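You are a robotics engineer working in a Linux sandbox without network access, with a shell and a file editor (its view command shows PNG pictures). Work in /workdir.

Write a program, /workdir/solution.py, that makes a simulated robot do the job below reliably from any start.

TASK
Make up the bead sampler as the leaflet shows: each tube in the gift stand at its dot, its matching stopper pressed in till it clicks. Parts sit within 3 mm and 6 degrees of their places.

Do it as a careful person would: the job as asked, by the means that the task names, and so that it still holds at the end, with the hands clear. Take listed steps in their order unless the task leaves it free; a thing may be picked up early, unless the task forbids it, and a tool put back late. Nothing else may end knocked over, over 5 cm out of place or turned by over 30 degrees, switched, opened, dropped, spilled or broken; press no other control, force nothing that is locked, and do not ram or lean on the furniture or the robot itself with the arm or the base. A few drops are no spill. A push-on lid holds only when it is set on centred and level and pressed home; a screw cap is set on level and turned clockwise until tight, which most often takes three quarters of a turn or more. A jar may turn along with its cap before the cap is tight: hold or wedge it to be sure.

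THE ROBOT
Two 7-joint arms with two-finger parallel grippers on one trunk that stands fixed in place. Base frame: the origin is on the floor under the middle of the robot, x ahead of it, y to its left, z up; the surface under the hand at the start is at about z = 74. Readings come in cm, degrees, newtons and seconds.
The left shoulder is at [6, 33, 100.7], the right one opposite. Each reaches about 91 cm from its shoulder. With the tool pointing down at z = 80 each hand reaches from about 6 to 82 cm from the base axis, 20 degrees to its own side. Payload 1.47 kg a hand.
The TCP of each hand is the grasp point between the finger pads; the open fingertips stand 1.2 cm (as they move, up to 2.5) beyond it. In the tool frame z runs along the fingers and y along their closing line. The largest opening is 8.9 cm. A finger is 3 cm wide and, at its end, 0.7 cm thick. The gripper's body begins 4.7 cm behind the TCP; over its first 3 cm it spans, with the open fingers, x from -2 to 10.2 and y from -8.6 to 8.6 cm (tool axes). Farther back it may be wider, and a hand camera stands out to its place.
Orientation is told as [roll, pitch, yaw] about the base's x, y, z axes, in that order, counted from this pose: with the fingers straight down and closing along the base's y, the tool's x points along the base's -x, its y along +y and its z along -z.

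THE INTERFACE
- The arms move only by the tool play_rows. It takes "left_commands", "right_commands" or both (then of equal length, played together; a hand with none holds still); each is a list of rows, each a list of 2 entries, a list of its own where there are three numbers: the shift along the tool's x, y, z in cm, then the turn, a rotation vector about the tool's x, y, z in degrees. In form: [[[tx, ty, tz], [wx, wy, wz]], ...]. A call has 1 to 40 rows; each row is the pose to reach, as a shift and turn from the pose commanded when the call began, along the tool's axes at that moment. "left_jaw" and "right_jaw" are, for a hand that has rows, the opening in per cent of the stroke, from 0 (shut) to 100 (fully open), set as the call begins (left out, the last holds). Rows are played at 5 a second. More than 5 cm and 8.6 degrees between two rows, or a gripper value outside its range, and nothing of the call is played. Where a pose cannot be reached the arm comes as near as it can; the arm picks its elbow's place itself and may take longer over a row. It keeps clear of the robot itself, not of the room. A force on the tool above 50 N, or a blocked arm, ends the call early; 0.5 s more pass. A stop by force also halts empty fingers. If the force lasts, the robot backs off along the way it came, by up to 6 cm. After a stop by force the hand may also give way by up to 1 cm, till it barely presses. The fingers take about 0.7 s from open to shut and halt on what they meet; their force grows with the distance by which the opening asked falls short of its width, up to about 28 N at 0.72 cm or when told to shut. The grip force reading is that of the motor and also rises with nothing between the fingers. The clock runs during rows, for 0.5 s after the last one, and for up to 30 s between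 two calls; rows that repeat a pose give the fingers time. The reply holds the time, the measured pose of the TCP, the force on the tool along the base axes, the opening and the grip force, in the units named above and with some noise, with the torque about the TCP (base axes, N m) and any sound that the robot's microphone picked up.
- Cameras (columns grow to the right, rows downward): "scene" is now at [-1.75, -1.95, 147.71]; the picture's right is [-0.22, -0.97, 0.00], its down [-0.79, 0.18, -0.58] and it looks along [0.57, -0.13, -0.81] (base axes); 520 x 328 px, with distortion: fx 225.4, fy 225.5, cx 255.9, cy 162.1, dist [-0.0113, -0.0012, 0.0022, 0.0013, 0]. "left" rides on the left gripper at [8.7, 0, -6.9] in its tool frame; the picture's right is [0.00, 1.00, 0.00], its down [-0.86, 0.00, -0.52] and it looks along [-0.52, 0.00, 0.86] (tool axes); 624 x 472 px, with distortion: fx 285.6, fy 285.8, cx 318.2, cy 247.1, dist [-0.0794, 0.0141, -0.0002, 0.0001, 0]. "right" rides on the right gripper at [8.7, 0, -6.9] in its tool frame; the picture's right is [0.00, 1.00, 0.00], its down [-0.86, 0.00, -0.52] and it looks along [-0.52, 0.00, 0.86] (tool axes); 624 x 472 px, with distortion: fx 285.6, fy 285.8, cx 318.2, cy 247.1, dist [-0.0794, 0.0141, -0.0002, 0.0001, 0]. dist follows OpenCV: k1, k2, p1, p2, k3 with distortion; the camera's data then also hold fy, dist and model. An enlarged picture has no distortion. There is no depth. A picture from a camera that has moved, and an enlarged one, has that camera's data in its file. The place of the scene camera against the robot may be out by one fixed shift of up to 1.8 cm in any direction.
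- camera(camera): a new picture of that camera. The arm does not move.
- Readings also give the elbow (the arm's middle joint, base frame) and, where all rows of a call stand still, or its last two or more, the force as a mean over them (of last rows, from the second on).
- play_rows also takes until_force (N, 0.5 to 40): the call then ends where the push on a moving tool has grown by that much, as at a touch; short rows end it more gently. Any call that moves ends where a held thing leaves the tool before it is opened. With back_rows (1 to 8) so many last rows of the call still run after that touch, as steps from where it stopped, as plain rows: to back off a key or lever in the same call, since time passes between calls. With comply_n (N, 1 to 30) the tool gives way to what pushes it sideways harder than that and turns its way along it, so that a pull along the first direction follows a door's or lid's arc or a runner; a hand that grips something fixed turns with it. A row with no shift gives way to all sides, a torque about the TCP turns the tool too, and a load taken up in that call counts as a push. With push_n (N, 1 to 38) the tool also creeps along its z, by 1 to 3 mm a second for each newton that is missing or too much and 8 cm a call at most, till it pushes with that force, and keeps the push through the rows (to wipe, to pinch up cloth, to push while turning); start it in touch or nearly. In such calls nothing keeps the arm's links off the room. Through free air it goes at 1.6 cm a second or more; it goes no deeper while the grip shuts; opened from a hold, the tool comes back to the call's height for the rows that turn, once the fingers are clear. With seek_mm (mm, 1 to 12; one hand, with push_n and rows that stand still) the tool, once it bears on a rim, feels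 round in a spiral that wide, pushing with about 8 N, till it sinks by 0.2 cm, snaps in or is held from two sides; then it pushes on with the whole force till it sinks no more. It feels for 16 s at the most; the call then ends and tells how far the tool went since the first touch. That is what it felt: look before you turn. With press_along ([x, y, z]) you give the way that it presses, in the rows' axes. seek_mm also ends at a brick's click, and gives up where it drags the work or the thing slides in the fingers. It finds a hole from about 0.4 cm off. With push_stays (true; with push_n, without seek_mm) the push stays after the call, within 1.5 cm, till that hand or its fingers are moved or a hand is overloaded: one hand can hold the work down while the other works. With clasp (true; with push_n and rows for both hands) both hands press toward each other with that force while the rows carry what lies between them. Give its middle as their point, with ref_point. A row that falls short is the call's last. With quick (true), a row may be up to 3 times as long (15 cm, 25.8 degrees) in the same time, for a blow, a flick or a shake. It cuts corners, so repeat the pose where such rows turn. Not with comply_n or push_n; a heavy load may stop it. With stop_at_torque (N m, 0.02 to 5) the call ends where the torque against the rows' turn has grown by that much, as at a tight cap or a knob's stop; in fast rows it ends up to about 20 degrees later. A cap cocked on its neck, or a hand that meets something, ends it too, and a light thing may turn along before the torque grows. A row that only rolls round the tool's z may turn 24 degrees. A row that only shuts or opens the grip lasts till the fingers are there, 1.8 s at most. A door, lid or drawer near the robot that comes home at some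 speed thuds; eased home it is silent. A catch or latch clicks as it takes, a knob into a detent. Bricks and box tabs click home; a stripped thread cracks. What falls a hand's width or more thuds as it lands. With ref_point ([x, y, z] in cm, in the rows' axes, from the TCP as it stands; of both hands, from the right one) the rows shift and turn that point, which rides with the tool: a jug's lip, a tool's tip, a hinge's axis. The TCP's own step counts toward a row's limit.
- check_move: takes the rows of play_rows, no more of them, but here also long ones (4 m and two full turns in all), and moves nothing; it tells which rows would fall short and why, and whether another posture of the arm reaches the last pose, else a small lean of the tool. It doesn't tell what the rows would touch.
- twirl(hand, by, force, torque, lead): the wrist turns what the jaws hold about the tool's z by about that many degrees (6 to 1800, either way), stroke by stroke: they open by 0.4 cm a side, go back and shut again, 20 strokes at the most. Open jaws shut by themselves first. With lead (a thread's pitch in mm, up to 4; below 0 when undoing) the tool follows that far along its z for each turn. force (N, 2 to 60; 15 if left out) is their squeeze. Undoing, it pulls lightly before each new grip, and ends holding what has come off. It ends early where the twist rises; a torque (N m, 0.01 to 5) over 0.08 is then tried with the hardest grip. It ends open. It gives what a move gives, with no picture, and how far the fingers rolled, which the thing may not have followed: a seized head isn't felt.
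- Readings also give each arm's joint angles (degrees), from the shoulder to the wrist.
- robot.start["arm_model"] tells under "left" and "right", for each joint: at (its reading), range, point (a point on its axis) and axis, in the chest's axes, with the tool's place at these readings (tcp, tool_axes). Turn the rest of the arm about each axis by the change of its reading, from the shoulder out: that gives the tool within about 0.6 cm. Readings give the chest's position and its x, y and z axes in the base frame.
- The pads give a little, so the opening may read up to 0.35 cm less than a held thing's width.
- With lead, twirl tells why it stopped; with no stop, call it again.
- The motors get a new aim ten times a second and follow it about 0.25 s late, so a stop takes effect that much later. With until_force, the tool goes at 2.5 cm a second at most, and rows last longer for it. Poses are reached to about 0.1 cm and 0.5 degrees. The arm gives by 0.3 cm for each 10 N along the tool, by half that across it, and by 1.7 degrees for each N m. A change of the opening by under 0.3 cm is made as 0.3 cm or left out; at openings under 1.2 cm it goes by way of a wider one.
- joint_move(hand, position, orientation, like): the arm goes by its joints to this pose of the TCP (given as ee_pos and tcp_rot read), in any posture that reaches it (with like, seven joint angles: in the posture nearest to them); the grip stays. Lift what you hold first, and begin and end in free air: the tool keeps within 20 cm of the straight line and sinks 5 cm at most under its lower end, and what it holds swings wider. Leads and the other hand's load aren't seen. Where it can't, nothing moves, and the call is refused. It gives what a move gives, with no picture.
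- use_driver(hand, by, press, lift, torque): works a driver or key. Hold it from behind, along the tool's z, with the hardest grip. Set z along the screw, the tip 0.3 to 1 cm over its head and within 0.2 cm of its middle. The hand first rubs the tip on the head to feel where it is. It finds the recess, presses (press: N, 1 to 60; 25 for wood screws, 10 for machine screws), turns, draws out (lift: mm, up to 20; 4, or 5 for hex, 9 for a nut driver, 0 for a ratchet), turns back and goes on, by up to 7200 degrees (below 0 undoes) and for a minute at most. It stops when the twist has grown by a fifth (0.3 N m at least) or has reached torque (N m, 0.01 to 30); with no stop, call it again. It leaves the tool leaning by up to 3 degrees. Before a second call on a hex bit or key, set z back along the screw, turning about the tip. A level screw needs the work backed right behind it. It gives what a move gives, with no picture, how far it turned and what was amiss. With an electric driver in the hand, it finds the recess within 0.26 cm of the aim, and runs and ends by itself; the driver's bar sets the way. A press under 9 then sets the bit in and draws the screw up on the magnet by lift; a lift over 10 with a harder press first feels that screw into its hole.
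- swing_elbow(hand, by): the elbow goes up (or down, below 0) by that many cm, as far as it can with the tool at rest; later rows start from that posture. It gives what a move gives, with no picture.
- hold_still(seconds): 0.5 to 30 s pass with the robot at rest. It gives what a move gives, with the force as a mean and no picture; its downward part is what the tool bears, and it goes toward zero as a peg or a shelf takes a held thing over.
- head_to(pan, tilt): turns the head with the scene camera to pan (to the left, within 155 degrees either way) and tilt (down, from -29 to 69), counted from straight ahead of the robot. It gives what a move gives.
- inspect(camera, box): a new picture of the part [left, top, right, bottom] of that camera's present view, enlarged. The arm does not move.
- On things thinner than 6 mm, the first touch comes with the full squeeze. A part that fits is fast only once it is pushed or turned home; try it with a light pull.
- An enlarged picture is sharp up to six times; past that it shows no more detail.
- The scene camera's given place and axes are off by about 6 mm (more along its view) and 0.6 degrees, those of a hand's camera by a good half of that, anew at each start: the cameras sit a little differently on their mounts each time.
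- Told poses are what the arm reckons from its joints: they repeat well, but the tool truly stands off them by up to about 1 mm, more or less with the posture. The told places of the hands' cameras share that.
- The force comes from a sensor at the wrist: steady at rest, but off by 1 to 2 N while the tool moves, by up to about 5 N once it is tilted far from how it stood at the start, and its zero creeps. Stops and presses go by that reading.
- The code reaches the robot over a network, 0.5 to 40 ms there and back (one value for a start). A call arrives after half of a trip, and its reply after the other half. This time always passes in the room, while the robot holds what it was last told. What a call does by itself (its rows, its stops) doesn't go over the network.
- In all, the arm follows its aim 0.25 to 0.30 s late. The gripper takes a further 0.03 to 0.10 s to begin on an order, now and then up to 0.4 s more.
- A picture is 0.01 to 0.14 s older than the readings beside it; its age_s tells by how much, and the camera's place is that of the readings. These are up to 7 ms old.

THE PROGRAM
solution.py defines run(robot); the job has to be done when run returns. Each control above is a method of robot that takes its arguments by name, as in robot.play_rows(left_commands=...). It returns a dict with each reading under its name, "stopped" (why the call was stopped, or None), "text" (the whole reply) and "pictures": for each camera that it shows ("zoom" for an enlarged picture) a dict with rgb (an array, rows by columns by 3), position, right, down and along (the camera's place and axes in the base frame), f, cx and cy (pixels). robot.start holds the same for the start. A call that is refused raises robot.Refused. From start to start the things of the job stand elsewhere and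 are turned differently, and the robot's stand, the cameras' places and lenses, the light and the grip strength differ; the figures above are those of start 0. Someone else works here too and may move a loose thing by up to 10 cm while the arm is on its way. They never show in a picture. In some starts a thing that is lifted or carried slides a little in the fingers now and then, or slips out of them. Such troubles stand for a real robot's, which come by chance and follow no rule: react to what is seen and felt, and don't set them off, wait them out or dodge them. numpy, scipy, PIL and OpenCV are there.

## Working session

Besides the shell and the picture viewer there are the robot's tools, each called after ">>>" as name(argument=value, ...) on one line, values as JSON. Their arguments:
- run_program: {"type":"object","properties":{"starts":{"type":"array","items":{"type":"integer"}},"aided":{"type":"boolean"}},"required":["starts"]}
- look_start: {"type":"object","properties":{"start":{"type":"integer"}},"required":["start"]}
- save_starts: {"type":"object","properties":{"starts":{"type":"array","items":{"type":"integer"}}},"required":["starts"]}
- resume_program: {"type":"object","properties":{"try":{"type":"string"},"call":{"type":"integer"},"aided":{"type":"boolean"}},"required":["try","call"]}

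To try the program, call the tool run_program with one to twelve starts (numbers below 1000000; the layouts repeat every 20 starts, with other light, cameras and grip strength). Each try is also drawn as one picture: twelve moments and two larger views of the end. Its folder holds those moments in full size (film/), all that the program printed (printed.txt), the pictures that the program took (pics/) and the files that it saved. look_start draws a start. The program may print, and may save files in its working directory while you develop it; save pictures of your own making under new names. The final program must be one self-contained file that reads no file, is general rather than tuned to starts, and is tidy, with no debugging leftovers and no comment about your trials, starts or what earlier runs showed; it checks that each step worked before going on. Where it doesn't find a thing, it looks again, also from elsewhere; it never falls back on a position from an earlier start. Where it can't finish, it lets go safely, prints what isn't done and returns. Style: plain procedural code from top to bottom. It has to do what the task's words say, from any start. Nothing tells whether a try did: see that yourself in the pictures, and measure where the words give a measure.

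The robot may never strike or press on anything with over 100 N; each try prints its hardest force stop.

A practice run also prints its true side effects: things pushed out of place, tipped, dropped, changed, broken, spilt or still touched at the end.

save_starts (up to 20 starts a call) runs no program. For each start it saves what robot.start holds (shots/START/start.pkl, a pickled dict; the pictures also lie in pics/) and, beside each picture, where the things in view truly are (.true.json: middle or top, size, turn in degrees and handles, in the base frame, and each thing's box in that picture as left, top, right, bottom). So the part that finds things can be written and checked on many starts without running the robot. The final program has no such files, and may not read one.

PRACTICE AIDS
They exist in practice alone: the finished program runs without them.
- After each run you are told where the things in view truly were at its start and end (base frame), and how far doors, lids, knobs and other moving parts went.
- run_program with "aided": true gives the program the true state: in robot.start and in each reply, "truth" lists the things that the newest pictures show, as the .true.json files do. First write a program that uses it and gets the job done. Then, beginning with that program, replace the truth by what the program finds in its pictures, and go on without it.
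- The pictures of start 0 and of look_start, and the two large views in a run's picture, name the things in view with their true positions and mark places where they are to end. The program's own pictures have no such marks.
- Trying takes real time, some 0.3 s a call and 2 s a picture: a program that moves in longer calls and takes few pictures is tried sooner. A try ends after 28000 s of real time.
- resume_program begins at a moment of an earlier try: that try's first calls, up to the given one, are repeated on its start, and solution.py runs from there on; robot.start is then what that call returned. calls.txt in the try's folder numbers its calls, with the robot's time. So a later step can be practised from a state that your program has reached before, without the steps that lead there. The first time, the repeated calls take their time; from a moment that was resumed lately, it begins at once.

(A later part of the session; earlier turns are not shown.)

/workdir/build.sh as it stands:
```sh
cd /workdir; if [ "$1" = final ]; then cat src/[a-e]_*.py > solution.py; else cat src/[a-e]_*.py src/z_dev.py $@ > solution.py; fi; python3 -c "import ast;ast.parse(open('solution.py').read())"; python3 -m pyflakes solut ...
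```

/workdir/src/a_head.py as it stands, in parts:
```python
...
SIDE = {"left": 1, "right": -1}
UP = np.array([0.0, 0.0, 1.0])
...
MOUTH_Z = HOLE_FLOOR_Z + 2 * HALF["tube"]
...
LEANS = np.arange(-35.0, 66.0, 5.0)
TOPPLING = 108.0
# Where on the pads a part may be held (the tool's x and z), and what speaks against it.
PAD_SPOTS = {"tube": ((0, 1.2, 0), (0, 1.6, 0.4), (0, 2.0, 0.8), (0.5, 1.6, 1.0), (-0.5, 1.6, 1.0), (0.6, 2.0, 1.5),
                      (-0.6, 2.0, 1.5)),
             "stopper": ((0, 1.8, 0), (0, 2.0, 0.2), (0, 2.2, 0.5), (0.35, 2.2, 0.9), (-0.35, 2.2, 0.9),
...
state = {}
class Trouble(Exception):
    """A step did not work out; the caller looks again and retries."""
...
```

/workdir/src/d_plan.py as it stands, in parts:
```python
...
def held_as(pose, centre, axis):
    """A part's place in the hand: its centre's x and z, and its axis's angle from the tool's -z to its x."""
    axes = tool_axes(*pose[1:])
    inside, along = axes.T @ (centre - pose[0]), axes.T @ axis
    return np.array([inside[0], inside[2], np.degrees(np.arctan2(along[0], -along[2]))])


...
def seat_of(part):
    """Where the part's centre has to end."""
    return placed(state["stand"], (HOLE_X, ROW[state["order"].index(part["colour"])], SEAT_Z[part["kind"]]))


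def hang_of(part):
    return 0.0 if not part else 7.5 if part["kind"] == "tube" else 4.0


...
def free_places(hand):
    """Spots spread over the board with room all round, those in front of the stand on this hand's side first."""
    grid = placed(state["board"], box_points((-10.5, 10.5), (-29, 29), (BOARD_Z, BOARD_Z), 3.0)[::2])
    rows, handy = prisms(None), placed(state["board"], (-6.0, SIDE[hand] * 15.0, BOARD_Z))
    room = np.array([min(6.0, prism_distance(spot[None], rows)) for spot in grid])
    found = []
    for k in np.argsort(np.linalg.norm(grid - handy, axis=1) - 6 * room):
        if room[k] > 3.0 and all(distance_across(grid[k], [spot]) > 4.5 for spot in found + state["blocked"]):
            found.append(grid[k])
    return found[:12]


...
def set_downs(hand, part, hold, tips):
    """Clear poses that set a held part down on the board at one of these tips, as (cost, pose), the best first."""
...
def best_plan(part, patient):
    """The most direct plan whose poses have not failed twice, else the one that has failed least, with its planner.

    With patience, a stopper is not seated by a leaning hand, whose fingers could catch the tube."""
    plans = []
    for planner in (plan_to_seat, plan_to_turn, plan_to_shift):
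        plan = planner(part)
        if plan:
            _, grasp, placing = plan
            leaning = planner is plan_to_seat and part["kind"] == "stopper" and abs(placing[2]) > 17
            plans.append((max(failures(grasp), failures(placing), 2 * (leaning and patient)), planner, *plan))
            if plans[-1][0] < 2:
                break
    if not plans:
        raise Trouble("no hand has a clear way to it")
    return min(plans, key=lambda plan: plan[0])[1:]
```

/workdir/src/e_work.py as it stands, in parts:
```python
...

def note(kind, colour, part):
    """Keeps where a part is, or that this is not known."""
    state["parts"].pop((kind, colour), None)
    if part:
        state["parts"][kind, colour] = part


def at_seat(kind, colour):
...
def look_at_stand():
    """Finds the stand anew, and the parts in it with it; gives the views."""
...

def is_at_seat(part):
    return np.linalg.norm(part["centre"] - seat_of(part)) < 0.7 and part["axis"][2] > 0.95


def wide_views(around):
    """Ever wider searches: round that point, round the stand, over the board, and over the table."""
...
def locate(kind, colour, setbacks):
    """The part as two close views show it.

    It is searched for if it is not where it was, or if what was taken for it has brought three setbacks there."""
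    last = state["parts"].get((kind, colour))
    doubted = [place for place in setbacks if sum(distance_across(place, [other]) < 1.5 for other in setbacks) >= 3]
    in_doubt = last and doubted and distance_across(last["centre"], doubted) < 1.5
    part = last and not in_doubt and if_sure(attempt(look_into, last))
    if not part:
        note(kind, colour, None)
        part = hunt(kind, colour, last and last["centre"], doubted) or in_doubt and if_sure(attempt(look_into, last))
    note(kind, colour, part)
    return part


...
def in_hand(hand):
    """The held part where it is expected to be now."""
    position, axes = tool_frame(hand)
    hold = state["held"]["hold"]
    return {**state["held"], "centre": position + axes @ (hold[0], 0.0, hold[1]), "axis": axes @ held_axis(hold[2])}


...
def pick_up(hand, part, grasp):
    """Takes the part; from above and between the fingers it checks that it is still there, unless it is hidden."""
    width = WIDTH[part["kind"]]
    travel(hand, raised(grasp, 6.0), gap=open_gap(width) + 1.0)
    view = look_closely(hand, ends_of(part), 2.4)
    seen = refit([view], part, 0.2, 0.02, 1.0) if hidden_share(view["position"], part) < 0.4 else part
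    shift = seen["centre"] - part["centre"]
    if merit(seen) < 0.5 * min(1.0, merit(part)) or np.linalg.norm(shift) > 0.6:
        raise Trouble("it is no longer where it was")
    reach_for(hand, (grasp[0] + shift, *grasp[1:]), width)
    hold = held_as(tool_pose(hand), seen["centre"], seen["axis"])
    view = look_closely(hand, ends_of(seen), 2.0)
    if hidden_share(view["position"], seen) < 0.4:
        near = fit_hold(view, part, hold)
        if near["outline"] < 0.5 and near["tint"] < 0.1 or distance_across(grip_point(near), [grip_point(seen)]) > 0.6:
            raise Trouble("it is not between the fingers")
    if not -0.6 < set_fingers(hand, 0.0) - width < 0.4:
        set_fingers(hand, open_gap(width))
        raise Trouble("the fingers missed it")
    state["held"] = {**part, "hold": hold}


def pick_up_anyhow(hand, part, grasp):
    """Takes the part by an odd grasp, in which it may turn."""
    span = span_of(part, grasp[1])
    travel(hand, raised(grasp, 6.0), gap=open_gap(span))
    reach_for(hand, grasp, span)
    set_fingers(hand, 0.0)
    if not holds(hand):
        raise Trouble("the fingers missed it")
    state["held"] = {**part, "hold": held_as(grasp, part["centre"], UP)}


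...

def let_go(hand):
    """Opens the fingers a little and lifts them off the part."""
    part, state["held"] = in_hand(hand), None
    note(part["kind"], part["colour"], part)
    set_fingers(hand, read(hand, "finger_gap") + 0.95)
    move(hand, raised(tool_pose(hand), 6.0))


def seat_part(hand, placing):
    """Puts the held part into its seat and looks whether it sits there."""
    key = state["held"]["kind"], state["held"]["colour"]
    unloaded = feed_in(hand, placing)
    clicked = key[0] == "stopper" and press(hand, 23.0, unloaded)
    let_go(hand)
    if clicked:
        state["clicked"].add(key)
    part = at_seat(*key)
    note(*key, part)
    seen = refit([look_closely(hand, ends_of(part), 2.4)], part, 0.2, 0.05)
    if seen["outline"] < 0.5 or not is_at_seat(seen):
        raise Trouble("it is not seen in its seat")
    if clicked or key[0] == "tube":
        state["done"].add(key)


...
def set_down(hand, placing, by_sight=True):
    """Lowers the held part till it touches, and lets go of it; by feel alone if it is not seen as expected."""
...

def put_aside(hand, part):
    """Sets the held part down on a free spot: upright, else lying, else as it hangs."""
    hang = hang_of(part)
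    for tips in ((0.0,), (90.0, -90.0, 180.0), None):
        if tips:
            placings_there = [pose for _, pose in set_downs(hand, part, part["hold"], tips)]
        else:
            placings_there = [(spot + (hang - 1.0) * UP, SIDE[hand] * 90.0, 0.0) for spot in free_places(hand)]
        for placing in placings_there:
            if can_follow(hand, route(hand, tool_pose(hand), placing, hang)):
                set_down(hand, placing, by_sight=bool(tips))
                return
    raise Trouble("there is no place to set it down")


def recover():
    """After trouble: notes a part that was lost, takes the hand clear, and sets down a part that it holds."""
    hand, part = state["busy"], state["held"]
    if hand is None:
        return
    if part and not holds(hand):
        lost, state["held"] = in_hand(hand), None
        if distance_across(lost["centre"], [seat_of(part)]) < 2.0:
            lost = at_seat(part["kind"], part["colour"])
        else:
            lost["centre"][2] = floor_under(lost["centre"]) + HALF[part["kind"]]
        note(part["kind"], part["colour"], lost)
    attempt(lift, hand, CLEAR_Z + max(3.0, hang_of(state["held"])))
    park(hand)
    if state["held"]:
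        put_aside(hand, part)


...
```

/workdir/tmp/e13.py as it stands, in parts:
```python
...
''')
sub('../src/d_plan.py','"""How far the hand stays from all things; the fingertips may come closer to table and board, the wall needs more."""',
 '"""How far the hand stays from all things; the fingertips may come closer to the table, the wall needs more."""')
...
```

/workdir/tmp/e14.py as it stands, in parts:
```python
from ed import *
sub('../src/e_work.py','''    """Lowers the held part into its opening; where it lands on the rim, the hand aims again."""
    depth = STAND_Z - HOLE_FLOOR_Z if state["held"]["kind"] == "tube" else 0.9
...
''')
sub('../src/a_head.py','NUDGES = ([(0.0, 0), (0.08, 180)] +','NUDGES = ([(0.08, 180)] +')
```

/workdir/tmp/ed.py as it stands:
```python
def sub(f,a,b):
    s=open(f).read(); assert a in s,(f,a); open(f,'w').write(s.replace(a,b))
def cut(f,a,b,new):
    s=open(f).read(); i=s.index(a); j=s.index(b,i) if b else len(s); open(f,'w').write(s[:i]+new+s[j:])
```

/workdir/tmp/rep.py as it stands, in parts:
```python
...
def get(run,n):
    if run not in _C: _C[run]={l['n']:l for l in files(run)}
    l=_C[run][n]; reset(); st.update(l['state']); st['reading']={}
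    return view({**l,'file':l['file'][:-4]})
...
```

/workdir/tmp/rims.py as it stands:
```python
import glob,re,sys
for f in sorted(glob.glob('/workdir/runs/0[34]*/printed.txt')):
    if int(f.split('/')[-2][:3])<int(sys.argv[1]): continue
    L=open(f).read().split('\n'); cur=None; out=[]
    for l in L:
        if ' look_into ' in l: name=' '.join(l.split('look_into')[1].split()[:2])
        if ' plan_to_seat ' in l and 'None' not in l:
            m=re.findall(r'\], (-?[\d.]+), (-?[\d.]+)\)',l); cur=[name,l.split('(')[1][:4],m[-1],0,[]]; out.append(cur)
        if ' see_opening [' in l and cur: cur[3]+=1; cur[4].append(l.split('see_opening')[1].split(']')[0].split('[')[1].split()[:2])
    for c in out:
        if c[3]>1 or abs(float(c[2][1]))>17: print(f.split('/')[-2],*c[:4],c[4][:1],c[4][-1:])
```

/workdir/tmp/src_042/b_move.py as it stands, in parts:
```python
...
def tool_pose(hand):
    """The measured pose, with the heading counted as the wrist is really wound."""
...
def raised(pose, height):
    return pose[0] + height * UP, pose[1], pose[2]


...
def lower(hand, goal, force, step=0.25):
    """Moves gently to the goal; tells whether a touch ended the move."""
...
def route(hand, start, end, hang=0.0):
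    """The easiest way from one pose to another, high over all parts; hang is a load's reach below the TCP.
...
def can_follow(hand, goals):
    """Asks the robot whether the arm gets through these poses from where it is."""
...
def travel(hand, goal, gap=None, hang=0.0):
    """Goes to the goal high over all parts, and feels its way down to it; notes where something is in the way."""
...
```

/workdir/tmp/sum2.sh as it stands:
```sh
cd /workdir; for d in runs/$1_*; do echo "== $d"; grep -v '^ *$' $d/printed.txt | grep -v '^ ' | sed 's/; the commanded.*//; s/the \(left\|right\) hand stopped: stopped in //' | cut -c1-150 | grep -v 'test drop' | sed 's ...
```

```bash
cd /workdir; sh build.sh final; sh tmp/sum2.sh 045; python3 tmp/rims.py 45
```

```text
== runs/045_start1009
 1 bead sampler is made up.; 1 cpu 65 mem 493;
== runs/045_start309
 1 blue stopper: it is not seen in its seat.; 1 blue stopper: its opening is not to be seen.; 1 Trouble: the hand touched something on its way down.; 1 blue stopper: the hand touched something on its way down.; 1 Trouble: the hand touched something on its way down.; 1 blue stopper: the hand touched something on its way down.; 1 Trouble: the hand touched something on its way down.; 1 blue stopper: the hand touched something on its way down.; 1 Trouble: the hand touched something on its way down.; 1 blue stopper: the hand touched something on its way down.; 1 Trouble: the hand touched something on its way down.; 1 blue stopper: the hand touched something on its way down.; 1 Trouble: the hand touched something on its way down.; 1 blue stopper: the hand touched something on its way down.; 1 Trouble: the hand touched something on its way down.; 1 blue stopper: the hand touched something on its way down.; 1 Trouble: the hand touched something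 on its way down.; 1 blue stopper: the hand touched something on its way down.; 1 Trouble: the hand touched something on its way down.; 1 blue stopper: the hand touched something on its way down.; 1 Trouble: the hand touched something on its way down.; 1 blue stopper: the hand touched something on its way down.; 1 Trouble: the hand touched something on its way down.; 1 blue stopper: the hand touched something on its way down.; 1 Trouble: the hand touched something on its way down.; 1 blue stopper: the hand touched something on its way down.; 1 Trouble: the hand touched something on its way down.; 1 blue stopper: the hand touched something on its way down.; 1 Trouble: there is no place to set it down.; 1 blue stopper: there is no place to set it down.; 1 Trouble: there is no place to set it down.; 1 blue stopper: there is no place to set it down.; 1 Trouble: there is no place to set it down.; 1 blue stopper: there is no place to set it down.; 1 Trouble: there is no place to set it down.; 1 blue stopper: there is no place to set it down.; 1 Trouble: there is no place to set it down.; 1 blue stopper: there is no place to set it down.; 1 Trouble: there is no place to set it down.; 1 blue stopper: there is no place to set it down.; 1 Trouble: there is no place to set it down.; 1 blue stopper: there is no place to set it down.; 1 Trouble: there is no place to set it down.; 1 blue stopper: there is no place to set it down.; 1 Trouble: there is no place to set it down.; 1 blue stopper: there is no place to set it down.; 1 Trouble: there is no place to set it down.; 1 blue stopper: there is no place to set it down.; 1 Trouble: there is no place to set it down.; 1 blue stopper: there is no place to set it down.; 1 Trouble: there is no place to set it down.; 1 blue stopper: there is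 no place to set it down.; 1 Trouble: there is no place to set it down.; 1 blue stopper: there is no place to set it down.; 1 Trouble: there is no place to set it down.; 1 blue stopper: there is no place to set it down.; 1 Trouble: there is no place to set it down.; 1 blue stopper: there is no place to set it down.; 2 Trouble: there is no place to set it down.; 1 Not done: blue tube, blue stopper.; 1 cpu 70 mem 476;
== runs/045_start329
 1 orange stopper: it is not between the fingers.; 1 bead sampler is made up.; 1 cpu 56 mem 474;
== runs/045_start349
 1 blue tube: row 5 (left hand): the held thing left the tool; 1 yellow stopper: row 10 (right hand): the held thing left the tool; 1 yellow stopper: it is no longer where it was.; 1 bead sampler is made up.; 1 cpu 96 mem 477;
045_start1009 blue tube left ('210.00', '64.04') 5 [['-0.16', '0.02']] [['-0.4', '0.01']]
045_start309 blue tube left ('225.00', '63.85') 1 [['0.17', '-0.02']] [['0.17', '-0.02']]
045_start309 orange tube left ('90.00', '0.00') 2 [['0.07', '0.07']] [['0.06', '0.08']]
045_start309 blue stopper righ ('-90.00', '0.00') 3 [['-0.37', '-0.11']] [['-0.34', '-0.12']]
045_start329 blue tube left ('210.00', '64.67') 1 [['-0.05', '-0.07']] [['-0.05', '-0.07']]
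045_start349 blue tube left ('45.00', '-34.30') 0 [] []
045_start349 blue tube left ('225.00', '63.95') 1 [['-0.04', '0.09']] [['-0.04', '0.09']]
045_start349 yellow stopper righ ('-90.00', '41.14') 0 [] []
```

```bash
cd /workdir; awk '/look_into blue stopper/{f=1} f' runs/045_start309/printed.txt | cut -c1-200 | head -60; echo; awk '/plan_to_seat/{n++} n==1' runs/045_start1009/printed.txt | cut -c1-150 | grep -v "lower False"
```

```text
  #271 407s look_into blue stopper [ 42.36 -23.29  76.32] ax[0. 0. 1.] o0.77 t0.98 m0.97 TRUE ([42.4, -23.3, 76.2], 0) [0.6]
  #272 407s plan_to_seat (right, ([ 42.36 -23.29  78.57], -90.00, 0.00), ([ 48.16 -10.36  85.9 ], -90.00, 0.00)) [2.5]
  #274 415s lower False [ 0.06 -0.03 -0.01] F[0.5 0.  0.2] [0.0]
  #275 415s refit pick_up blue stopper [ 42.31 -23.31  76.32] ax[0. 0. 1.] o0.77 t0.98 m0.97 [0.1]
  #277 419s lower False [0.05 0.05 0.02] F[0.4 0.1 0.1] [0.0]
  #278 419s fit_hold [-0.06  2.26  0.4 ] -> [-0.06  2.28  0.61] y-0.05 o0.80 [0.2]
  #281 425s lower False [-0.07  0.02 -0.07] F[ 0.7 -0.2  0. ] [0.0]
  #282 425s fit_hold [-0.06  2.26  0.4 ] -> [-0.04  2.27 -1.66] y-0.12 o0.79 [0.2]
  #282 425s refit see_opening blue tube [ 47.8  -10.48  79.75] ax[0. 0. 1.] o0.87 t0.81 m1.82 [0.1]
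  #282 425s see_opening [-0.37 -0.11  0.  ] [0.1]
  #285 428s lower True [-0.05 -0.04  1.39] F[ 0.3  0.1 -0.3] [0.0]
  #288 432s lower False [-0.05 -0.02 -0.04] F[ 0.6 -0.2 -0.4] [0.0]
  #289 432s fit_hold [-0.04  2.27 -1.66] -> [-0.08  2.24  0.13] y-0.10 o0.80 [0.2]
  #289 432s refit see_opening blue tube [ 47.83 -10.5   79.75] ax[0. 0. 1.] o0.86 t0.81 m1.79 [0.1]
  #289 432s see_opening [-0.34 -0.14  0.  ] [0.1]
  #292 436s lower True [ 0.   -0.02  1.43] F[0.5 0.  0. ] [0.0]
  #295 439s lower False [-0.    0.03  0.01] F[ 1.  -0.1  0. ] [0.0]
  #296 439s fit_hold [-0.08  2.24  0.13] -> [-0.04  2.21 -0.94] y-0.10 o0.81 [0.2]
  #296 439s refit see_opening blue tube [ 47.82 -10.48  79.75] ax[0. 0. 1.] o0.88 t0.80 m1.83 [0.1]
  #296 439s see_opening [-0.34 -0.12  0.  ] [0.1]
  #299 444s lower True [ 0.01 -0.01  0.71] F[0.6 0.1 0.4] [0.0]
      #300 heard: snap
  #304 450s press True [ 47.65 -10.32  85.93] F[ 1.9  0.6 -0.1] [0.0]
  #307 453s refit seat_part blue stopper [ 47.46 -10.56  83.68] ax[0. 0. 1.] o0.81 t0.97 m1.04 [0.1]
The blue stopper: it is not seen in its seat.
  #313 463s look_into blue stopper [ 47.5  -10.59  83.72] ax[0. 0. 1.] o0.75 t0.91 m0.90 TRUE ([47.6, -10.5, 83.7], 0) [0.7]
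  #314 463s plan_to_seat (right, ([ 47.5  -10.59  86.37], -135.00, 0.00), ([ 48.16 -10.36  86.3 ], -90.00, 0.00)) [12.3]
  #316 478s refit pick_up blue stopper [ 47.47 -10.51  83.72] ax[0. 0. 1.] o0.80 t0.96 m1.01 [0.1]
  #318 483s lower False [-0.01 -0.02  0.02] F[ 0.5  0.4 -0.1] [0.0]
  #319 483s fit_hold [0.   2.67 0.3 ] -> [-0.08  2.71  2.07] y-0.02 o0.85 [0.2]
  #322 488s lower False [-0.    0.06 -0.04] F[ 0.4 -0.3 -0.8] [0.0]
  #323 488s fit_hold [0.   2.67 0.3 ] -> [-0.08  2.76  2.09] y-0.07 o0.83 [0.2]
  #323 488s refit see_opening blue tube [ 48.17 -10.99  79.76] ax[0. 0. 1.] o0.37 t0.74 m0.44 [0.1]
  #323 488s see_opening None [0.1]
  #327 494s find_stand (array([47.27, -2.07, -1.45]), 'roygb') [0.5]
  #330 498s lower False [-0.01  0.05  0.02] F[ 0.2  0.4 -0.3] [0.0]
  #331 498s fit_hold [-0.08  2.76  2.09] -> [-0.14  2.81  2.16] y-0.12 o0.81 [0.2]
  #331 498s refit see_opening blue tube [ 47.35 -11.18  79.74] ax[0. 0. 1.] o0.38 t0.74 m0.47 [0.1]
  #331 498s see_opening None [0.1]
The blue stopper: its opening is not to be seen.
  #337 509s lower True [-0.01 -0.04  2.56] F[ 0.3 -0.1  0.3] [0.0]
Trouble: the hand touched something on its way down.
  #343 520s lower True [ 0.03 -0.03  2.54] F[0.1 0.3 0.8] [0.0]
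The blue stopper: the hand touched something on its way down.
  #349 531s lower True [-0.01  0.06  2.54] F[0.7 0.  0. ] [0.0]
Trouble: the hand touched something on its way down.
  #355 542s lower True [0.09 0.01 2.52] F[ 0.  -0.2  0.7] [0.0]
The blue stopper: the hand touched something on its way down.
  #361 553s lower True [ 0.16 -0.02  2.54] F[0.4 0.1 0.3] [0.0]
Trouble: the hand touched something on its way down.
  #367 564s lower True [ 0.03 -0.02  2.55] F[0.9 0.  0.1] [0.0]
The blue stopper: the hand touched something on its way down.
  #373 574s lower True [0.08 0.03 2.53] F[0.2 0.2 0.5] [0.0]
Trouble: the hand touched something on its way down.
  #379 584s lower True [0.05 0.07 2.54] F[ 0.   0.2 -0.1] [0.0]
The blue stopper: the hand touched something on its way down.
  #385 596s lower True [-0.04 -0.01  2.51] F[0.  0.2 0.4] [0.0]
Trouble: the hand touched something on its way down.
  #391 607s lower True [-0.05 -0.06  2.53] F[0.2 0.1 0.5] [0.0]
The blue stopper: the hand touched something on its way down.

  #46 91s plan_to_seat (left, ([51.48 39.96 77.2 ], 270.65, -25.00), ([ 46.26 -11.44  82.49], 210.00, 64.04)) [0.5]
  #50 103s refit pick_up blue tube [51.62 37.2  75.1 ] ax[-0.02  1.    0.  ] o0.75 t0.92 m1.59 [0.1]
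  #53 107s fit_hold [-1.56  3.05 64.8 ] -> [-1.49  3.11 63.22] y-0.10 o0.76 [0.2]
  #57 116s fit_hold [-1.56  3.05 64.8 ] -> [-1.62  3.14 62.68] y0.10 o0.88 [0.2]
  #57 116s see_opening [-0.16  0.02  0.  ] [0.1]
  #60 121s lower True [ 0.04 -0.05  3.13] F[-3.4 -0.3 -0.8] [0.0]
  #64 125s fit_hold [-1.62  3.14 62.68] -> [-1.83  3.34 62.66] y0.09 o0.86 [0.2]
  #64 125s see_opening [-0.18  0.01  0.  ] [0.1]
  #67 130s lower True [-0.   -0.03  2.83] F[-3.9 -0.4 -1.8] [0.0]
  #71 135s fit_hold [-1.83  3.34 62.66] -> [-1.69  3.15 64.  ] y0.06 o0.89 [0.3]
  #71 135s see_opening [-0.19  0.07  0.  ] [0.1]
  #74 139s lower True [-0.   -0.07  3.08] F[-4.1 -0.7 -1.1] [0.0]
  #78 144s fit_hold [-1.69  3.15 64.  ] -> [-1.72  3.19 62.92] y0.13 o0.89 [0.3]
  #78 144s see_opening [-0.35  0.    0.  ] [0.1]
  #81 148s lower True [-0.02  0.04  3.01] F[-3.7 -0.5 -1.4] [0.0]
  #85 153s fit_hold [-1.72  3.19 62.92] -> [-1.74  3.17 63.38] y0.09 o0.89 [0.3]
  #85 153s see_opening [-0.4   0.01  0.  ] [0.1]
  #88 160s lower True [-0.02 -0.07  0.25] F[-3.5 -0.5 -0.9] [0.0]
  #91 163s refit seat_part blue tube [ 47.37 -10.42  79.75] ax[0. 0. 1.] o0.95 t0.68 m1.86 [0.1]
  #96 172s look_into green tube [51.45 16.12 79.27] ax[0. 0. 1.] o0.87 t0.61 m1.59 TRUE ([51.5, 16.0, 79.2], 0) [0.5]
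```

```bash
cd /workdir; cp tmp/src_042/*.py src/; cd tmp; cat > e15.py <<'E'
from ed import *
W='../src/e_work.py'; P='../src/d_plan.py'
sub(W,'''def is_at_seat(part):
    return np.linalg.norm(part["centre"] - seat_of(part)) < 0.7 and part["axis"][2] > 0.95
''','''def is_at_seat(part):
    """Nothing but the seat holds a part upright at this height, this near to it."""
    offset = part["centre"] - seat_of(part)
    return np.linalg.norm(offset[:2]) < 1.4 and abs(offset[2]) < 0.7 and part["axis"][2] > 0.95
''')
sub(W,'''    It is searched for if it is not where it was, or if what was taken for it has brought three setbacks there."""
''','''    It is searched for if it is not where it was, or if what was taken for it has brought three setbacks there.
    Where a stopper sits on a tube, but away from its seat, the stand may have moved."""
''')
sub(W,'''    note(kind, colour, part)
    return part


# ---------------------------------------------------------------- handling''','''    note(kind, colour, part)
    if part and is_on_a_tube(part) and not is_at_seat(part):
        look_at_stand()
    return part


# ---------------------------------------------------------------- handling''')
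sub(P,'''def hang_of(part):
    return 0.0 if not part else 7.5 if part["kind"] == "tube" else 4.0
''','''def is_on_a_tube(part):
    return part["kind"] == "stopper" and part["centre"][2] > MOUTH_Z - 1.3


def hang_of(part):
    """How far a load may reach below the TCP; a stopper that is taken from a tube may bring that along."""
    if not part:
        return 0.0
    return 10.5 if is_on_a_tube(part) else 7.5 if part["kind"] == "tube" else 4.0
''')
sub(W,'''    """Puts the held part into its seat and looks whether it sits there."""
''','''    """Puts the held part into its seat, notes where the stand is by that, and looks whether the part sits there."""
''')
sub(W,'''    let_go(hand)
    if clicked:
        state["clicked"].add(key)
''','''    state["stand"] = state["stand"] + (in_hand(hand)["centre"] - seat_of(state["held"])) * (1, 1, 0)
    let_go(hand)
    if clicked:
        state["clicked"].add(key)
''')
cut(W,'def put_aside(hand, part):','def recover():','''def put_aside(hand, part):
    """Sets the held part down on a free spot: upright, else lying; where that fails twice, just as it hangs."""
    hang = hang_of(part)
    part["tries"] = part.get("tries", 0) + 1
    for tips in ((0.0,), (90.0, -90.0, 180.0)) if part["tries"] <= 2 else ():
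        for _, placing in set_downs(hand, part, part["hold"], tips):
            if can_follow(hand, route(hand, tool_pose(hand), placing, hang)):
                set_down(hand, placing)
                return
    for spot in free_places(hand):
        lowest = spot + 2.0 * UP, SIDE[hand] * 90.0, 0.0
        if can_follow(hand, route(hand, tool_pose(hand), lowest, hang)):
            travel(hand, raised(lowest, 12.0), hang=hang)
            lower(hand, lowest, 2.5)
            let_go(hand)
            return
    raise Trouble("there is no place to set it down")


''')
sub(P,'for spot in found + state["blocked"]):','for spot in found + state["blocked"][-4:]):')
sub(P,'''    With patience, a stopper is not seated by a leaning hand, whose fingers could catch the tube."""''',
'''    With patience, a part is stood up first, rather than seated by a hand that leans far."""''')
sub(P,'''            leaning = planner is plan_to_seat and part["kind"] == "stopper" and abs(placing[2]) > 17
''','''            leaning = planner is plan_to_seat and abs(placing[2]) > SEATING_LEAN[part["kind"]]
''')
sub('../src/a_head.py','''TOPPLING = 108.0
''','''TOPPLING = 108.0
# A hand that leans more than this aims less well, and its fingers may catch the tube under a stopper.
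SEATING_LEAN = {"tube": 32.0, "stopper": 17.0}
''')
E
python3 e15.py; cat t25.py; cd ..; sh build.sh final; python3 tmp/lint.py
```

```text
from rep import *
from multiprocessing import Pool
import types,collections
s0=pickle.load(open('/workdir/shots/5/start.pkl','rb'))
base=[l for l in files('032_start145') if l['n']>=520][0]['state']
S.first_that_works=lambda plans,part:min(plans,key=lambda p:p[0])[1:] if plans else None
def setup(board):
    reset(); st.update(pickle.loads(pickle.dumps(base))); st.update(robot=types.SimpleNamespace(start=s0),reading=s0,failed=[],blocked=[],parts={})
    st['board']=np.r_[board,0.]; st['stand']=st['board']+(2.5,0,0); st['leaflet']=st['board']+(20,-5,0)
def job(seed):
    r=np.random.default_rng(seed); board=[(45,-2),(45,-7),(50,-12),(55,-2),(55,3),(55,-12),(60,-7),(65,-7)][seed%8]; setup(board)
    kind='stopper' if seed%16<8 else 'tube'; k=r.integers(5); sg=-1 if kind=='stopper' else 1
    for i,c in enumerate(S.COLOURS):
        for kd,s in(('tube',1),('stopper',-1)):
            if (kd,i)==(kind,k): continue
            if kd=='tube' and (kind=='stopper' or i>k) or kd=='stopper' and kind=='stopper' and i<k: S.note(kd,c,S.at_seat(kd,c))
            else:
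                for _ in range(300):
                    p=S.placed(st['board'],(r.uniform(-11,10),s*r.uniform(14,32),S.BOARD_Z+S.HALF[kd]))
                    if S.prism_distance(p[None]*(1,1,0),S.prisms(None))>3.5: break
                S.note(kd,c,dict(kind=kd,colour=c,centre=p,axis=S.UP))
    while True:
        az=r.uniform(0,360); u=r.random()
        ax=S.direction(az,0.) if kind=='tube' or u<0.4 else S.direction(az,24.) if u<0.7 else -S.UP if u<0.9 else S.UP
        p=S.placed(st['board'],(r.normal(0,7),sg*r.normal(10,10),0)); p[2]=S.floor_under(p)+S.lowest_point(kind,ax[2])
        part=dict(kind=kind,colour=S.COLOURS[k],centre=p,axis=ax); e=S.ends_of(part)
        line=np.linspace(*e,7) if kind=='tube' else p[None]
        if S.prism_distance(line*(1,1,0),S.prisms(None))>1.2 and len(set(S.floor_under(line+(1.2,0,0)))|set(S.floor_under(line-(1.2,0,0))))==1 and abs(p[0]-board[0])<18: break
    first=dict(part); steps=[]; t=time.process_time()
    for step in range(5):
        S.note(kind,part['colour'],part)
        try: pl,hand,g,q=S.best_plan(part,step<6)
        except S.Trouble: steps.append('NONE'); break
        steps.append(pl.__name__[8:12]+'%d'%q[2])
        if pl is S.plan_to_seat: break
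        st['failed'].append(q); R=S.tool_axes(*q[1:])@S.tool_axes(*g[1:]).T
        c=q[0]+R@(part['centre']-g[0]); ax=R@part['axis']
        if -0.7<ax[2]<-0.1: ax=S.unit(ax*(1,1,0))
        if abs(ax[2])>0.99: ax=S.UP*np.sign(ax[2])
        c[2]=S.BOARD_Z+S.lowest_point(kind,ax[2]); part={**part,'centre':c,'axis':ax}
    return seed,board,kind,first['centre']-(*board,0),first['axis'],steps,time.process_time()-t
if __name__=='__main__':
    R=[]
    for x in Pool(2).imap_unordered(job,eval(sys.argv[1]),1):
        R.append(x); print('BAD' if not x[5][-1].startswith('seat') or len(x[5])>3 else 'ok',*x[:-1],'%.0fs'%x[-1],flush=True)
    print(collections.Counter((x[2],len(x[5]),x[5][-1][:4]) for x in R),np.mean([x[-1] for x in R]))
unused run
undefined set()
1845 lines
```

```bash
cd /workdir/tmp; cat > e16.py <<'E'
from ed import *
W='../src/e_work.py'
sub(W,'state["held"] = {**part, "hold": hold}','state["held"] = {**part, "hold": hold, "tries": 0}')
sub(W,'state["held"] = {**part, "hold": held_as(grasp, part["centre"], UP)}','state["held"] = {**part, "hold": held_as(grasp, part["centre"], UP), "tries": 0}')
sub(W,'part["tries"] = part.get("tries", 0) + 1','part["tries"] += 1')
E
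python3 e16.py; sh ../build.sh final; head -12 rep.py; timeout 560 python3 t25.py '[s for s in range(96) if s%16>=8]' | sed 's/  */ /g' | cut -c1-150
```

```text
from off import *
from pic import files
_C={}
def get(run,n):
    if run not in _C: _C[run]={l['n']:l for l in files(run)}
    l=_C[run][n]; reset(); st.update(l['state']); st['reading']={}
    return view({**l,'file':l['file'][:-4]})
def d(x): return f"{x['colour']} {x['kind']} {x['centre']} ax{x['axis']} o{x.get('outline',0):.2f} t{x.get('tint',0):.2f} m{S.merit(x) if 'tint' in x else 0:.2f}"
def outline(v,p):
    ring,_=S.circle(28); fr,_=S.own_frames(v,p['centre'][None],p['axis'][None])
    return draw(v,np.vstack([p['centre']+(r*ring+h*S.UP)@fr[0] for h,r,*_ in S.RIMS[p['kind']]]))
ok 9 (45, -7) tube [-5.33 0.3 76.31] [-0.71 -0.7 0. ] ['turn55', 'seat0'] 3s
ok 10 (50, -12) tube [-8.18 -6.82 76.31] [-0.05 -1. 0. ] ['turn60', 'seat0'] 2s
ok 8 (45, -2) tube [ 8.88 -0.72 76.31] [-0.02 1. 0. ] ['shif0', 'turn55', 'seat0'] 7s
ok 12 (55, 3) tube [-12.27 2.66 76.31] [-0.36 -0.93 0. ] ['turn55', 'seat0'] 3s
ok 11 (55, -2) tube [ 2.69 17.17 76.31] [-0.17 0.99 0. ] ['shif0', 'turn55', 'seat0'] 6s
ok 14 (60, -7) tube [11.34 6.99 76.31] [0.51 0.86 0. ] ['turn25', 'turn65', 'seat0'] 5s
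ok 15 (65, -7) tube [-9.8 -6.47 76.31] [-0.97 -0.25 0. ] ['turn55', 'seat0'] 4s
ok 13 (55, -12) tube [-6.22 8.89 76.31] [-0.91 0.43 0. ] ['turn40', 'turn55', 'seat0'] 11s
ok 24 (45, -2) tube [ -4.97 -10.94 76.31] [-0.21 -0.98 0. ] ['shif0', 'turn55', 'seat0'] 6s
ok 25 (45, -7) tube [ 2.32 22.27 76.31] [0.17 0.99 0. ] ['shif0', 'turn55', 'seat0'] 6s
ok 27 (55, -2) tube [-8.76 12.83 76.31] [-0.93 -0.37 0. ] ['turn55', 'seat0'] 3s
ok 26 (50, -12) tube [-0.28 14.76 76.31] [ 0.88 -0.47 0. ] ['shif0', 'turn55', 'seat0'] 5s
ok 28 (55, 3) tube [-7.55 8.47 76.31] [-0.43 0.9 0. ] ['turn0', 'turn55', 'seat0'] 7s
ok 29 (55, -12) tube [-6.28 5.59 76.31] [0.33 0.94 0. ] ['turn65', 'seat0'] 7s
ok 30 (60, -7) tube [12.65 9.12 76.31] [ 0.11 -0.99 0. ] ['turn30', 'turn55', 'seat0'] 5s
ok 40 (45, -2) tube [-5.96 10.51 76.31] [0.52 0.85 0. ] ['turn-35', 'seat0'] 3s
ok 31 (65, -7) tube [-9.41 -2.71 76.31] [-0.83 -0.56 0. ] ['turn55', 'seat0'] 9s
ok 41 (45, -7) tube [-5.09 7.35 76.31] [-0.63 -0.78 0. ] ['turn60', 'seat0'] 3s
ok 42 (50, -12) tube [-6.71 18.78 76.31] [0.14 0.99 0. ] ['shif0', 'turn55', 'seat0'] 7s
ok 43 (55, -2) tube [-6.28 -2.1 76.31] [0.83 0.55 0. ] ['turn0', 'turn55', 'seat0'] 6s
ok 44 (55, 3) tube [-9.82 3.24 76.31] [ 0.5 -0.87 0. ] ['turn60', 'seat0'] 3s
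ok 45 (55, -12) tube [-4.66 3.04 76.31] [ 0.24 -0.97 0. ] ['shif0', 'turn55', 'seat0'] 6s
ok 46 (60, -7) tube [-8.35 8.26 76.31] [-0.46 0.89 0. ] ['turn55', 'seat0'] 4s
ok 56 (45, -2) tube [-0.6 16.33 76.31] [-0.7 -0.72 0. ] ['turn55', 'seat0'] 3s
ok 47 (65, -7) tube [-6.3 5.37 76.31] [ 0.82 -0.58 0. ] ['turn0', 'turn65', 'seat5'] 7s
ok 57 (45, -7) tube [-9.13 -3.14 76.31] [-0.09 -1. 0. ] ['turn65', 'seat0'] 3s
ok 59 (55, -2) tube [-3.89 10.47 76.31] [0.57 0.82 0. ] ['shif0', 'turn65', 'seat0'] 5s
ok 58 (50, -12) tube [-8.15 -1.24 76.31] [ 0.7 -0.71 0. ] ['turn0', 'turn60', 'seat0'] 6s
ok 60 (55, 3) tube [-10.05 3.11 76.31] [-0.75 -0.66 0. ] ['turn55', 'seat0'] 3s
ok 62 (60, -7) tube [11.47 1.78 76.31] [-0.51 0.86 0. ] ['turn65', 'seat0'] 3s
ok 63 (65, -7) tube [-6.13 39.97 75.11] [-0.98 -0.19 0. ] ['seat-25'] 0s
ok 72 (45, -2) tube [-6.02 9.15 76.31] [ 0.02 -1. 0. ] ['turn55', 'seat0'] 3s
BAD 61 (55, -12) tube [11.8 23.82 76.31] [-0.21 0.98 0. ] ['shif0', 'turn0', 'turn55', 'seat0'] 10s
ok 73 (45, -7) tube [12.59 16.3 76.31] [-0.26 0.97 0. ] ['turn60', 'seat0'] 3s
ok 74 (50, -12) tube [-10.12 10.97 76.31] [ 0.81 -0.58 0. ] ['turn0', 'turn55', 'seat0'] 6s
ok 75 (55, -2) tube [ -1.56 -13.51 76.31] [-0.62 0.78 0. ] ['shif-10', 'turn65', 'seat0'] 6s
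ok 76 (55, 3) tube [-4.96 -6.48 76.31] [-0.46 -0.89 0. ] ['turn60', 'seat0'] 3s
ok 77 (55, -12) tube [-8.41 9.06 76.31] [0.53 0.85 0. ] ['turn60', 'seat0'] 3s
ok 78 (60, -7) tube [-7.77 16.5 76.31] [-0.58 0.82 0. ] ['turn0', 'turn55', 'seat0'] 9s
ok 79 (65, -7) tube [11.95 12.27 76.31] [-0.01 -1. 0. ] ['shif20', 'turn65', 'seat5'] 7s
ok 88 (45, -2) tube [-5.57 4.37 76.31] [0.21 0.98 0. ] ['turn60', 'seat0'] 3s
ok 90 (50, -12) tube [-6.83 35.74 75.11] [-0.98 -0.2 0. ] ['shif10', 'turn55', 'seat0'] 6s
BAD 89 (45, -7) tube [ 9.85 5.25 76.31] [-0.33 0.94 0. ] ['shif0', 'turn0', 'turn55', 'seat0'] 11s
ok 91 (55, -2) tube [-4.27 7.62 76.31] [-0.27 0.96 0. ] ['turn0', 'turn60', 'seat0'] 8s
ok 92 (55, 3) tube [-10.38 7.03 76.31] [0.01 1. 0. ] ['turn0', 'turn60', 'seat0'] 7s
ok 93 (55, -12) tube [10.88 0.08 76.31] [ 0.29 -0.96 0. ] ['turn55', 'seat0'] 3s
ok 94 (60, -7) tube [ 8.51 10.1 76.31] [ 0.38 -0.93 0. ] ['shif10', 'turn65', 'seat0'] 5s
ok 95 (65, -7) tube [11.55 21.9 76.31] [-0.21 -0.98 0. ] ['shif20', 'turn55', 'seat0'] 4s
Counter({('tube', 3, 'seat'): 24, ('tube', 2, 'seat'): 21, ('tube', 4, 'seat'): 2, ('tube', 1, 'seat'): 1}) 5.1992685286041675
```

```bash
cd /workdir; sh build.sh; cat tmp/sum2.sh
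```

```text
cd /workdir; for d in runs/$1_*; do echo "== $d"; grep -v '^ *$' $d/printed.txt | grep -v '^ ' | sed 's/; the commanded.*//; s/the \(left\|right\) hand stopped: stopped in //' | cut -c1-150 | grep -v 'test drop' | sed 's/^DROP (.\([a-z]*\).,..\([a-z]*\).*/d:\2 \1/' | sed "s,The ,,; s, (the readings.*,,; s,FAKE stand shift.*,FAKE,; s,FORCED shift span,FS," | uniq -c | awk '{printf "%s;", $0}' | tr -s ' '; echo; done
```

>>> run_program(starts=[309,1009,349,369], aided=true)

```text
start 309: the program ran to its end; ended at 505 s after 341 calls; force stops 0; side effects: none; picture: runs/046_start309/film.png
truly, at the start (base frame, cm): red bead tube middle [51.5, 21.5, 79.2], turned -90.0 degrees; orange bead tube middle [39.4, 29.9, 78.9], turned -127.0 degrees; yellow bead tube middle [37.5, 19.3, 78.9], turned 26.0 degrees; green bead tube middle [51.5, 16.0, 79.2], turned -90.0 degrees; blue bead tube middle [51.6, 37.2, 75.1], turned -179.0 degrees; red stopper middle [45.0, -30.1, 76.2], turned -45.0 degrees; orange stopper middle [48.8, -19.6, 76.2], turned -180.0 degrees; yellow stopper middle [47.0, -25.0, 76.2], turned -90.0 degrees; green stopper middle [51.0, -26.9, 76.2], turned -5.0 degrees; blue stopper middle [42.4, -23.3, 76.2], turned 75.0 degrees; walnut gift stand middle [47.5, -2.0, 77.0], turned -90.0 degrees; cream project board middle [45.0, -2.0, 75.8], turned -90.0 degrees
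truly, at the end (base frame, cm): red bead tube middle [47.9, 6.4, 79.7], turned -90.0 degrees; orange bead tube middle [47.9, 2.2, 79.7], turned -126.0 degrees; yellow bead tube middle [47.9, -2.0, 79.7], turned 27.0 degrees; green bead tube middle [47.9, -6.2, 79.7], turned -91.0 degrees; blue bead tube middle [47.9, -10.4, 79.7], turned -45.0 degrees; red stopper middle [47.9, 6.4, 83.7], turned -45.0 degrees; orange stopper middle [47.9, 2.2, 83.7], turned -180.0 degrees; yellow stopper middle [47.9, -2.0, 83.7], turned -135.0 degrees; green stopper middle [47.9, -6.2, 83.7], turned -6.0 degrees; blue stopper middle [47.9, -10.4, 83.7], turned 76.0 degrees

start 1009: the program ran to its end; ended at 535 s after 353 calls; force stops 0; side effects: none; picture: runs/046_start1009/film.png
truly, at the start (base frame, cm): red bead tube middle [51.5, 21.5, 79.2], turned -90.0 degrees; orange bead tube middle [39.4, 29.9, 78.9], turned -127.0 degrees; yellow bead tube middle [37.5, 19.3, 78.9], turned 26.0 degrees; green bead tube middle [51.5, 16.0, 79.2], turned -90.0 degrees; blue bead tube middle [51.6, 37.2, 75.1], turned -179.0 degrees; red stopper middle [45.0, -30.1, 76.2], turned -45.0 degrees; orange stopper middle [48.8, -19.6, 76.2], turned -180.0 degrees; yellow stopper middle [47.0, -25.0, 76.2], turned -90.0 degrees; green stopper middle [51.0, -26.9, 76.2], turned -5.0 degrees; blue stopper middle [42.4, -23.3, 76.2], turned 75.0 degrees; walnut gift stand middle [47.5, -2.0, 77.0], turned -90.0 degrees; cream project board middle [45.0, -2.0, 75.8], turned -90.0 degrees; leaflet middle [76.9, -3.8, 87.3], turned -81.0 degrees
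truly, at the end (base frame, cm): red bead tube middle [47.9, 6.4, 79.7], turned -90.0 degrees; orange bead tube middle [47.9, 2.2, 79.7], turned -127.0 degrees; yellow bead tube middle [47.9, -2.0, 79.7], turned 27.0 degrees; green bead tube middle [47.9, -6.2, 79.7], turned -92.0 degrees; blue bead tube middle [47.9, -10.4, 79.7], turned -177.0 degrees; red stopper middle [47.9, 6.4, 83.7], turned -45.0 degrees; orange stopper middle [47.9, 2.2, 83.7], turned -180.0 degrees; yellow stopper middle [47.9, -2.0, 83.7], turned -99.0 degrees; green stopper middle [47.9, -6.2, 83.7], turned -5.0 degrees; blue stopper middle [47.9, -10.4, 83.7], turned 75.0 degrees

start 349: the program ran to its end; ended at 534 s after 358 calls; force stops 0; side effects: none; picture: runs/046_start349/film.png
truly, at the start (base frame, cm): red bead tube middle [51.5, 21.5, 79.2], turned -90.0 degrees; orange bead tube middle [39.4, 29.9, 78.9], turned -127.0 degrees; yellow bead tube middle [37.5, 19.3, 78.9], turned 26.0 degrees; green bead tube middle [51.5, 16.0, 79.2], turned -90.0 degrees; blue bead tube middle [51.6, 37.2, 75.1], turned -179.0 degrees; red stopper middle [45.0, -30.1, 76.2], turned -45.0 degrees; orange stopper middle [48.8, -19.6, 76.2], turned 180.0 degrees; yellow stopper middle [47.0, -25.0, 76.2], turned -90.0 degrees; green stopper middle [51.0, -26.9, 76.2], turned -5.0 degrees; blue stopper middle [42.4, -23.3, 76.2], turned 75.0 degrees; walnut gift stand middle [47.5, -2.0, 77.0], turned -90.0 degrees; cream project board middle [45.0, -2.0, 75.8], turned -90.0 degrees; leaflet middle [76.9, -3.8, 87.3], turned -81.0 degrees
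truly, at the end (base frame, cm): red bead tube middle [47.9, 6.3, 79.7], turned -91.0 degrees; orange bead tube middle [47.9, 2.1, 79.7], turned -127.0 degrees; yellow bead tube middle [47.9, -2.1, 79.7], turned 11.0 degrees; green bead tube middle [47.9, -6.3, 79.7], turned -91.0 degrees; blue bead tube middle [47.9, -10.5, 79.7], turned -178.0 degrees; red stopper middle [47.9, 6.3, 83.7], turned -46.0 degrees; orange stopper middle [47.9, 2.1, 83.7], turned -179.0 degrees; yellow stopper middle [47.9, -2.1, 83.7], turned -135.0 degrees; green stopper middle [47.9, -6.3, 83.7], turned -6.0 degrees; blue stopper middle [47.9, -10.5, 83.7], turned 75.0 degrees

start 369: the program ran to its end; ended at 466 s after 315 calls; force stops 0; side effects: none; picture: runs/046_start369/film.png
truly, at the start (base frame, cm): red bead tube middle [51.5, 21.5, 79.2], turned -90.0 degrees; orange bead tube middle [39.4, 29.9, 78.9], turned -127.0 degrees; yellow bead tube middle [37.5, 19.3, 78.9], turned 26.0 degrees; green bead tube middle [51.5, 16.0, 79.2], turned -90.0 degrees; blue bead tube middle [51.6, 37.2, 75.1], turned -179.0 degrees; red stopper middle [45.0, -30.1, 76.2], turned -45.0 degrees; orange stopper middle [48.8, -19.6, 76.2], turned -180.0 degrees; yellow stopper middle [47.0, -25.0, 76.2], turned -90.0 degrees; green stopper middle [51.0, -26.9, 76.2], turned -5.0 degrees; blue stopper middle [42.4, -23.3, 76.2], turned 75.0 degrees; walnut gift stand middle [47.5, -2.0, 77.0], turned -90.0 degrees; cream project board middle [45.0, -2.0, 75.8], turned -90.0 degrees; leaflet middle [76.9, -3.8, 87.3], turned -81.0 degrees
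truly, at the end (base frame, cm): red bead tube middle [47.8, 6.3, 79.7], turned -89.0 degrees; orange bead tube middle [47.8, 2.1, 79.7], turned -127.0 degrees; yellow bead tube middle [47.9, -2.1, 79.7], turned 26.0 degrees; green bead tube middle [47.9, -6.3, 79.7], turned -90.0 degrees; blue bead tube middle [47.9, -10.5, 79.7], turned -44.0 degrees; red stopper middle [47.8, 6.3, 83.7], turned -45.0 degrees; orange stopper middle [47.8, 2.1, 83.7], turned 180.0 degrees; yellow stopper middle [47.9, -2.1, 83.7], turned -135.0 degrees; green stopper middle [47.9, -6.3, 83.7], turned -6.0 degrees; blue stopper middle [47.9, -10.5, 83.7], turned 75.0 degrees
```

```bash
cd /workdir; sh build.sh final; sh tmp/sum2.sh 046 | cut -c1-500; python3 tmp/rims.py 46; for f in runs/046*/printed.txt; do awk '/look_into blue tube/{f=1} /look_into green tube/{exit} f' $f | grep -E "look_into|plan_to|lower True" | cut -c1-170; echo; done
```

```text
== runs/046_start1009
 1 yellow stopper: row 8 (right hand): the held thing left the tool; 1 bead sampler is made up.; 1 cpu 79 mem 504;
== runs/046_start309
 1 bead sampler is made up.; 1 cpu 59 mem 476;
== runs/046_start349
 1 yellow tube: row 11 (left hand): the held thing left the tool; 1 orange stopper: it is not between the fingers.; 1 bead sampler is made up.; 1 cpu 61 mem 478;
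== runs/046_start369
 1 bead sampler is made up.; 1 cpu 58 mem 483;
046_start1009 blue tube left ('45.00', '-35.21') 0 [] []
046_start309 blue tube left ('225.00', '63.41') 0 [] []
046_start309 red stopper righ ('-90.00', '0.00') 5 [['-0.13', '-0.08']] [['-0.15', '-0.12']]
046_start349 blue tube left ('210.00', '64.70') 0 [] []
046_start369 blue tube left ('225.00', '64.17') 0 [] []
  #45 96s look_into blue tube [51.5  37.22 75.25] ax[-0.01  1.   -0.  ] o0.58 t0.90 m1.10 TRUE ([51.6, 37.2, 75.1], 90) [0.6]
  #46 96s plan_to_seat (left, ([51.45 40.91 76.88], 90.75, 55.00), ([ 46.87 -11.57  83.44], 45.00, -35.21)) [0.5]
  #47 96s plan_to_turn (left, ([51.45 40.91 76.88], 90.75, 55.00), ([37.   10.76 82.54], 90.00, -35.21)) [0.9]
  #59 122s lower True [0.07 0.01 1.69] F[-0.8  0.2  0.3] [0.0]
  #66 130s look_into blue tube [37.15 12.63 78.96] ax[-0.   -0.01  1.  ] o0.78 t0.74 m1.52 TRUE ([37.2, 12.5, 78.9], 0) [0.5]
  #67 130s plan_to_seat (left, ([37.14 12.6  82.56], 90.00, 0.00), ([ 48.04 -10.39  83.35], 90.00, 0.71)) [1.7]
  #80 152s lower True [ 0.03 -0.05  0.49] F[-0.5 -0.1  0.1] [0.0]

  #44 76s look_into blue tube [51.55 37.29 75.02] ax[-0.02  1.    0.03] o0.62 t0.87 m1.18 TRUE ([51.6, 37.2, 75.1], 90) [0.7]
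  #45 76s plan_to_seat (left, ([51.5  39.99 77.15], 270.97, -25.00), ([ 46.37 -11.88  82.51], 225.00, 63.41)) [0.6]
  #46 76s plan_to_turn (left, ([51.5  40.17 77.12], 270.97, -30.00), ([38.61  8.12 81.79], 45.00, 58.41)) [1.0]
  #60 113s lower True [0.09 0.05 1.55] F[-0.2  0.1  0.3] [0.0]
  #66 120s look_into blue tube [37.36  6.92 78.96] ax[0.01 0.   1.  ] o0.79 t0.80 m1.59 TRUE ([37.4, 6.9, 78.9], 0) [0.5]
  #67 120s plan_to_seat (left, ([37.38  6.93 82.56], 90.00, 0.00), ([ 47.82 -10.43  83.35], 90.00, -0.06)) [1.6]
  #80 142s lower True [ 0.03 -0.04  0.45] F[0.  0.1 0.3] [0.0]

  #44 78s look_into blue tube [51.49 37.26 75.25] ax[-0.02  1.    0.01] o0.61 t0.91 m1.17 TRUE ([51.6, 37.2, 75.1], 90) [0.6]
  #45 78s plan_to_seat (left, ([51.43 40.5  77.07], 271.10, -25.00), ([ 46.52 -11.33  83.  ], 210.00, 64.70)) [0.6]
  #46 78s plan_to_turn (left, ([51.42 40.95 76.9 ], 91.10, 55.00), ([37.13 10.85 82.55], 90.00, -34.70)) [0.9]
  #58 104s lower True [ 0.02 -0.04  1.56] F[ 0.8 -1.5  0.8] [0.0]
  #65 113s look_into blue tube [37.11 12.53 78.99] ax[-0. -0.  1.] o0.82 t0.76 m1.65 TRUE ([37.1, 12.4, 78.9], 0) [0.4]
  #66 113s plan_to_seat (left, ([37.1  12.52 82.59], 90.00, 0.00), ([ 48.08 -10.43  83.35], 90.00, 0.14)) [1.7]
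  #79 135s lower True [0.01 0.01 0.52] F[0.  0.  0.4] [0.0]

  #44 81s look_into blue tube [51.49 37.13 75.26] ax[-0.01  1.    0.01] o0.60 t0.86 m1.13 TRUE ([51.6, 37.2, 75.1], 90) [0.7]
  #45 81s plan_to_seat (left, ([51.45 40.37 77.11], 270.76, -25.00), ([ 46.75 -11.69  83.02], 225.00, 64.17)) [0.6]
  #46 81s plan_to_turn (left, ([51.45 40.37 77.11], 270.76, -25.00), ([38.33  7.89 82.12], 45.00, 64.17)) [0.9]
  #61 119s lower True [-0.02  0.02  1.57] F[ 0.9 -0.2  0.4] [0.0]
  #67 126s look_into blue tube [37.12  6.78 78.88] ax[0. 0. 1.] o0.81 t0.79 m1.63 TRUE ([37.2, 6.8, 78.9], 0) [0.5]
  #68 126s plan_to_seat (left, ([37.12  6.79 82.48], 90.00, 0.00), ([ 48.02 -10.42  83.35], 90.00, -0.23)) [1.6]
  #81 148s lower True [0.07 0.01 0.42] F[0.3 0.6 0.2] [0.0]
```

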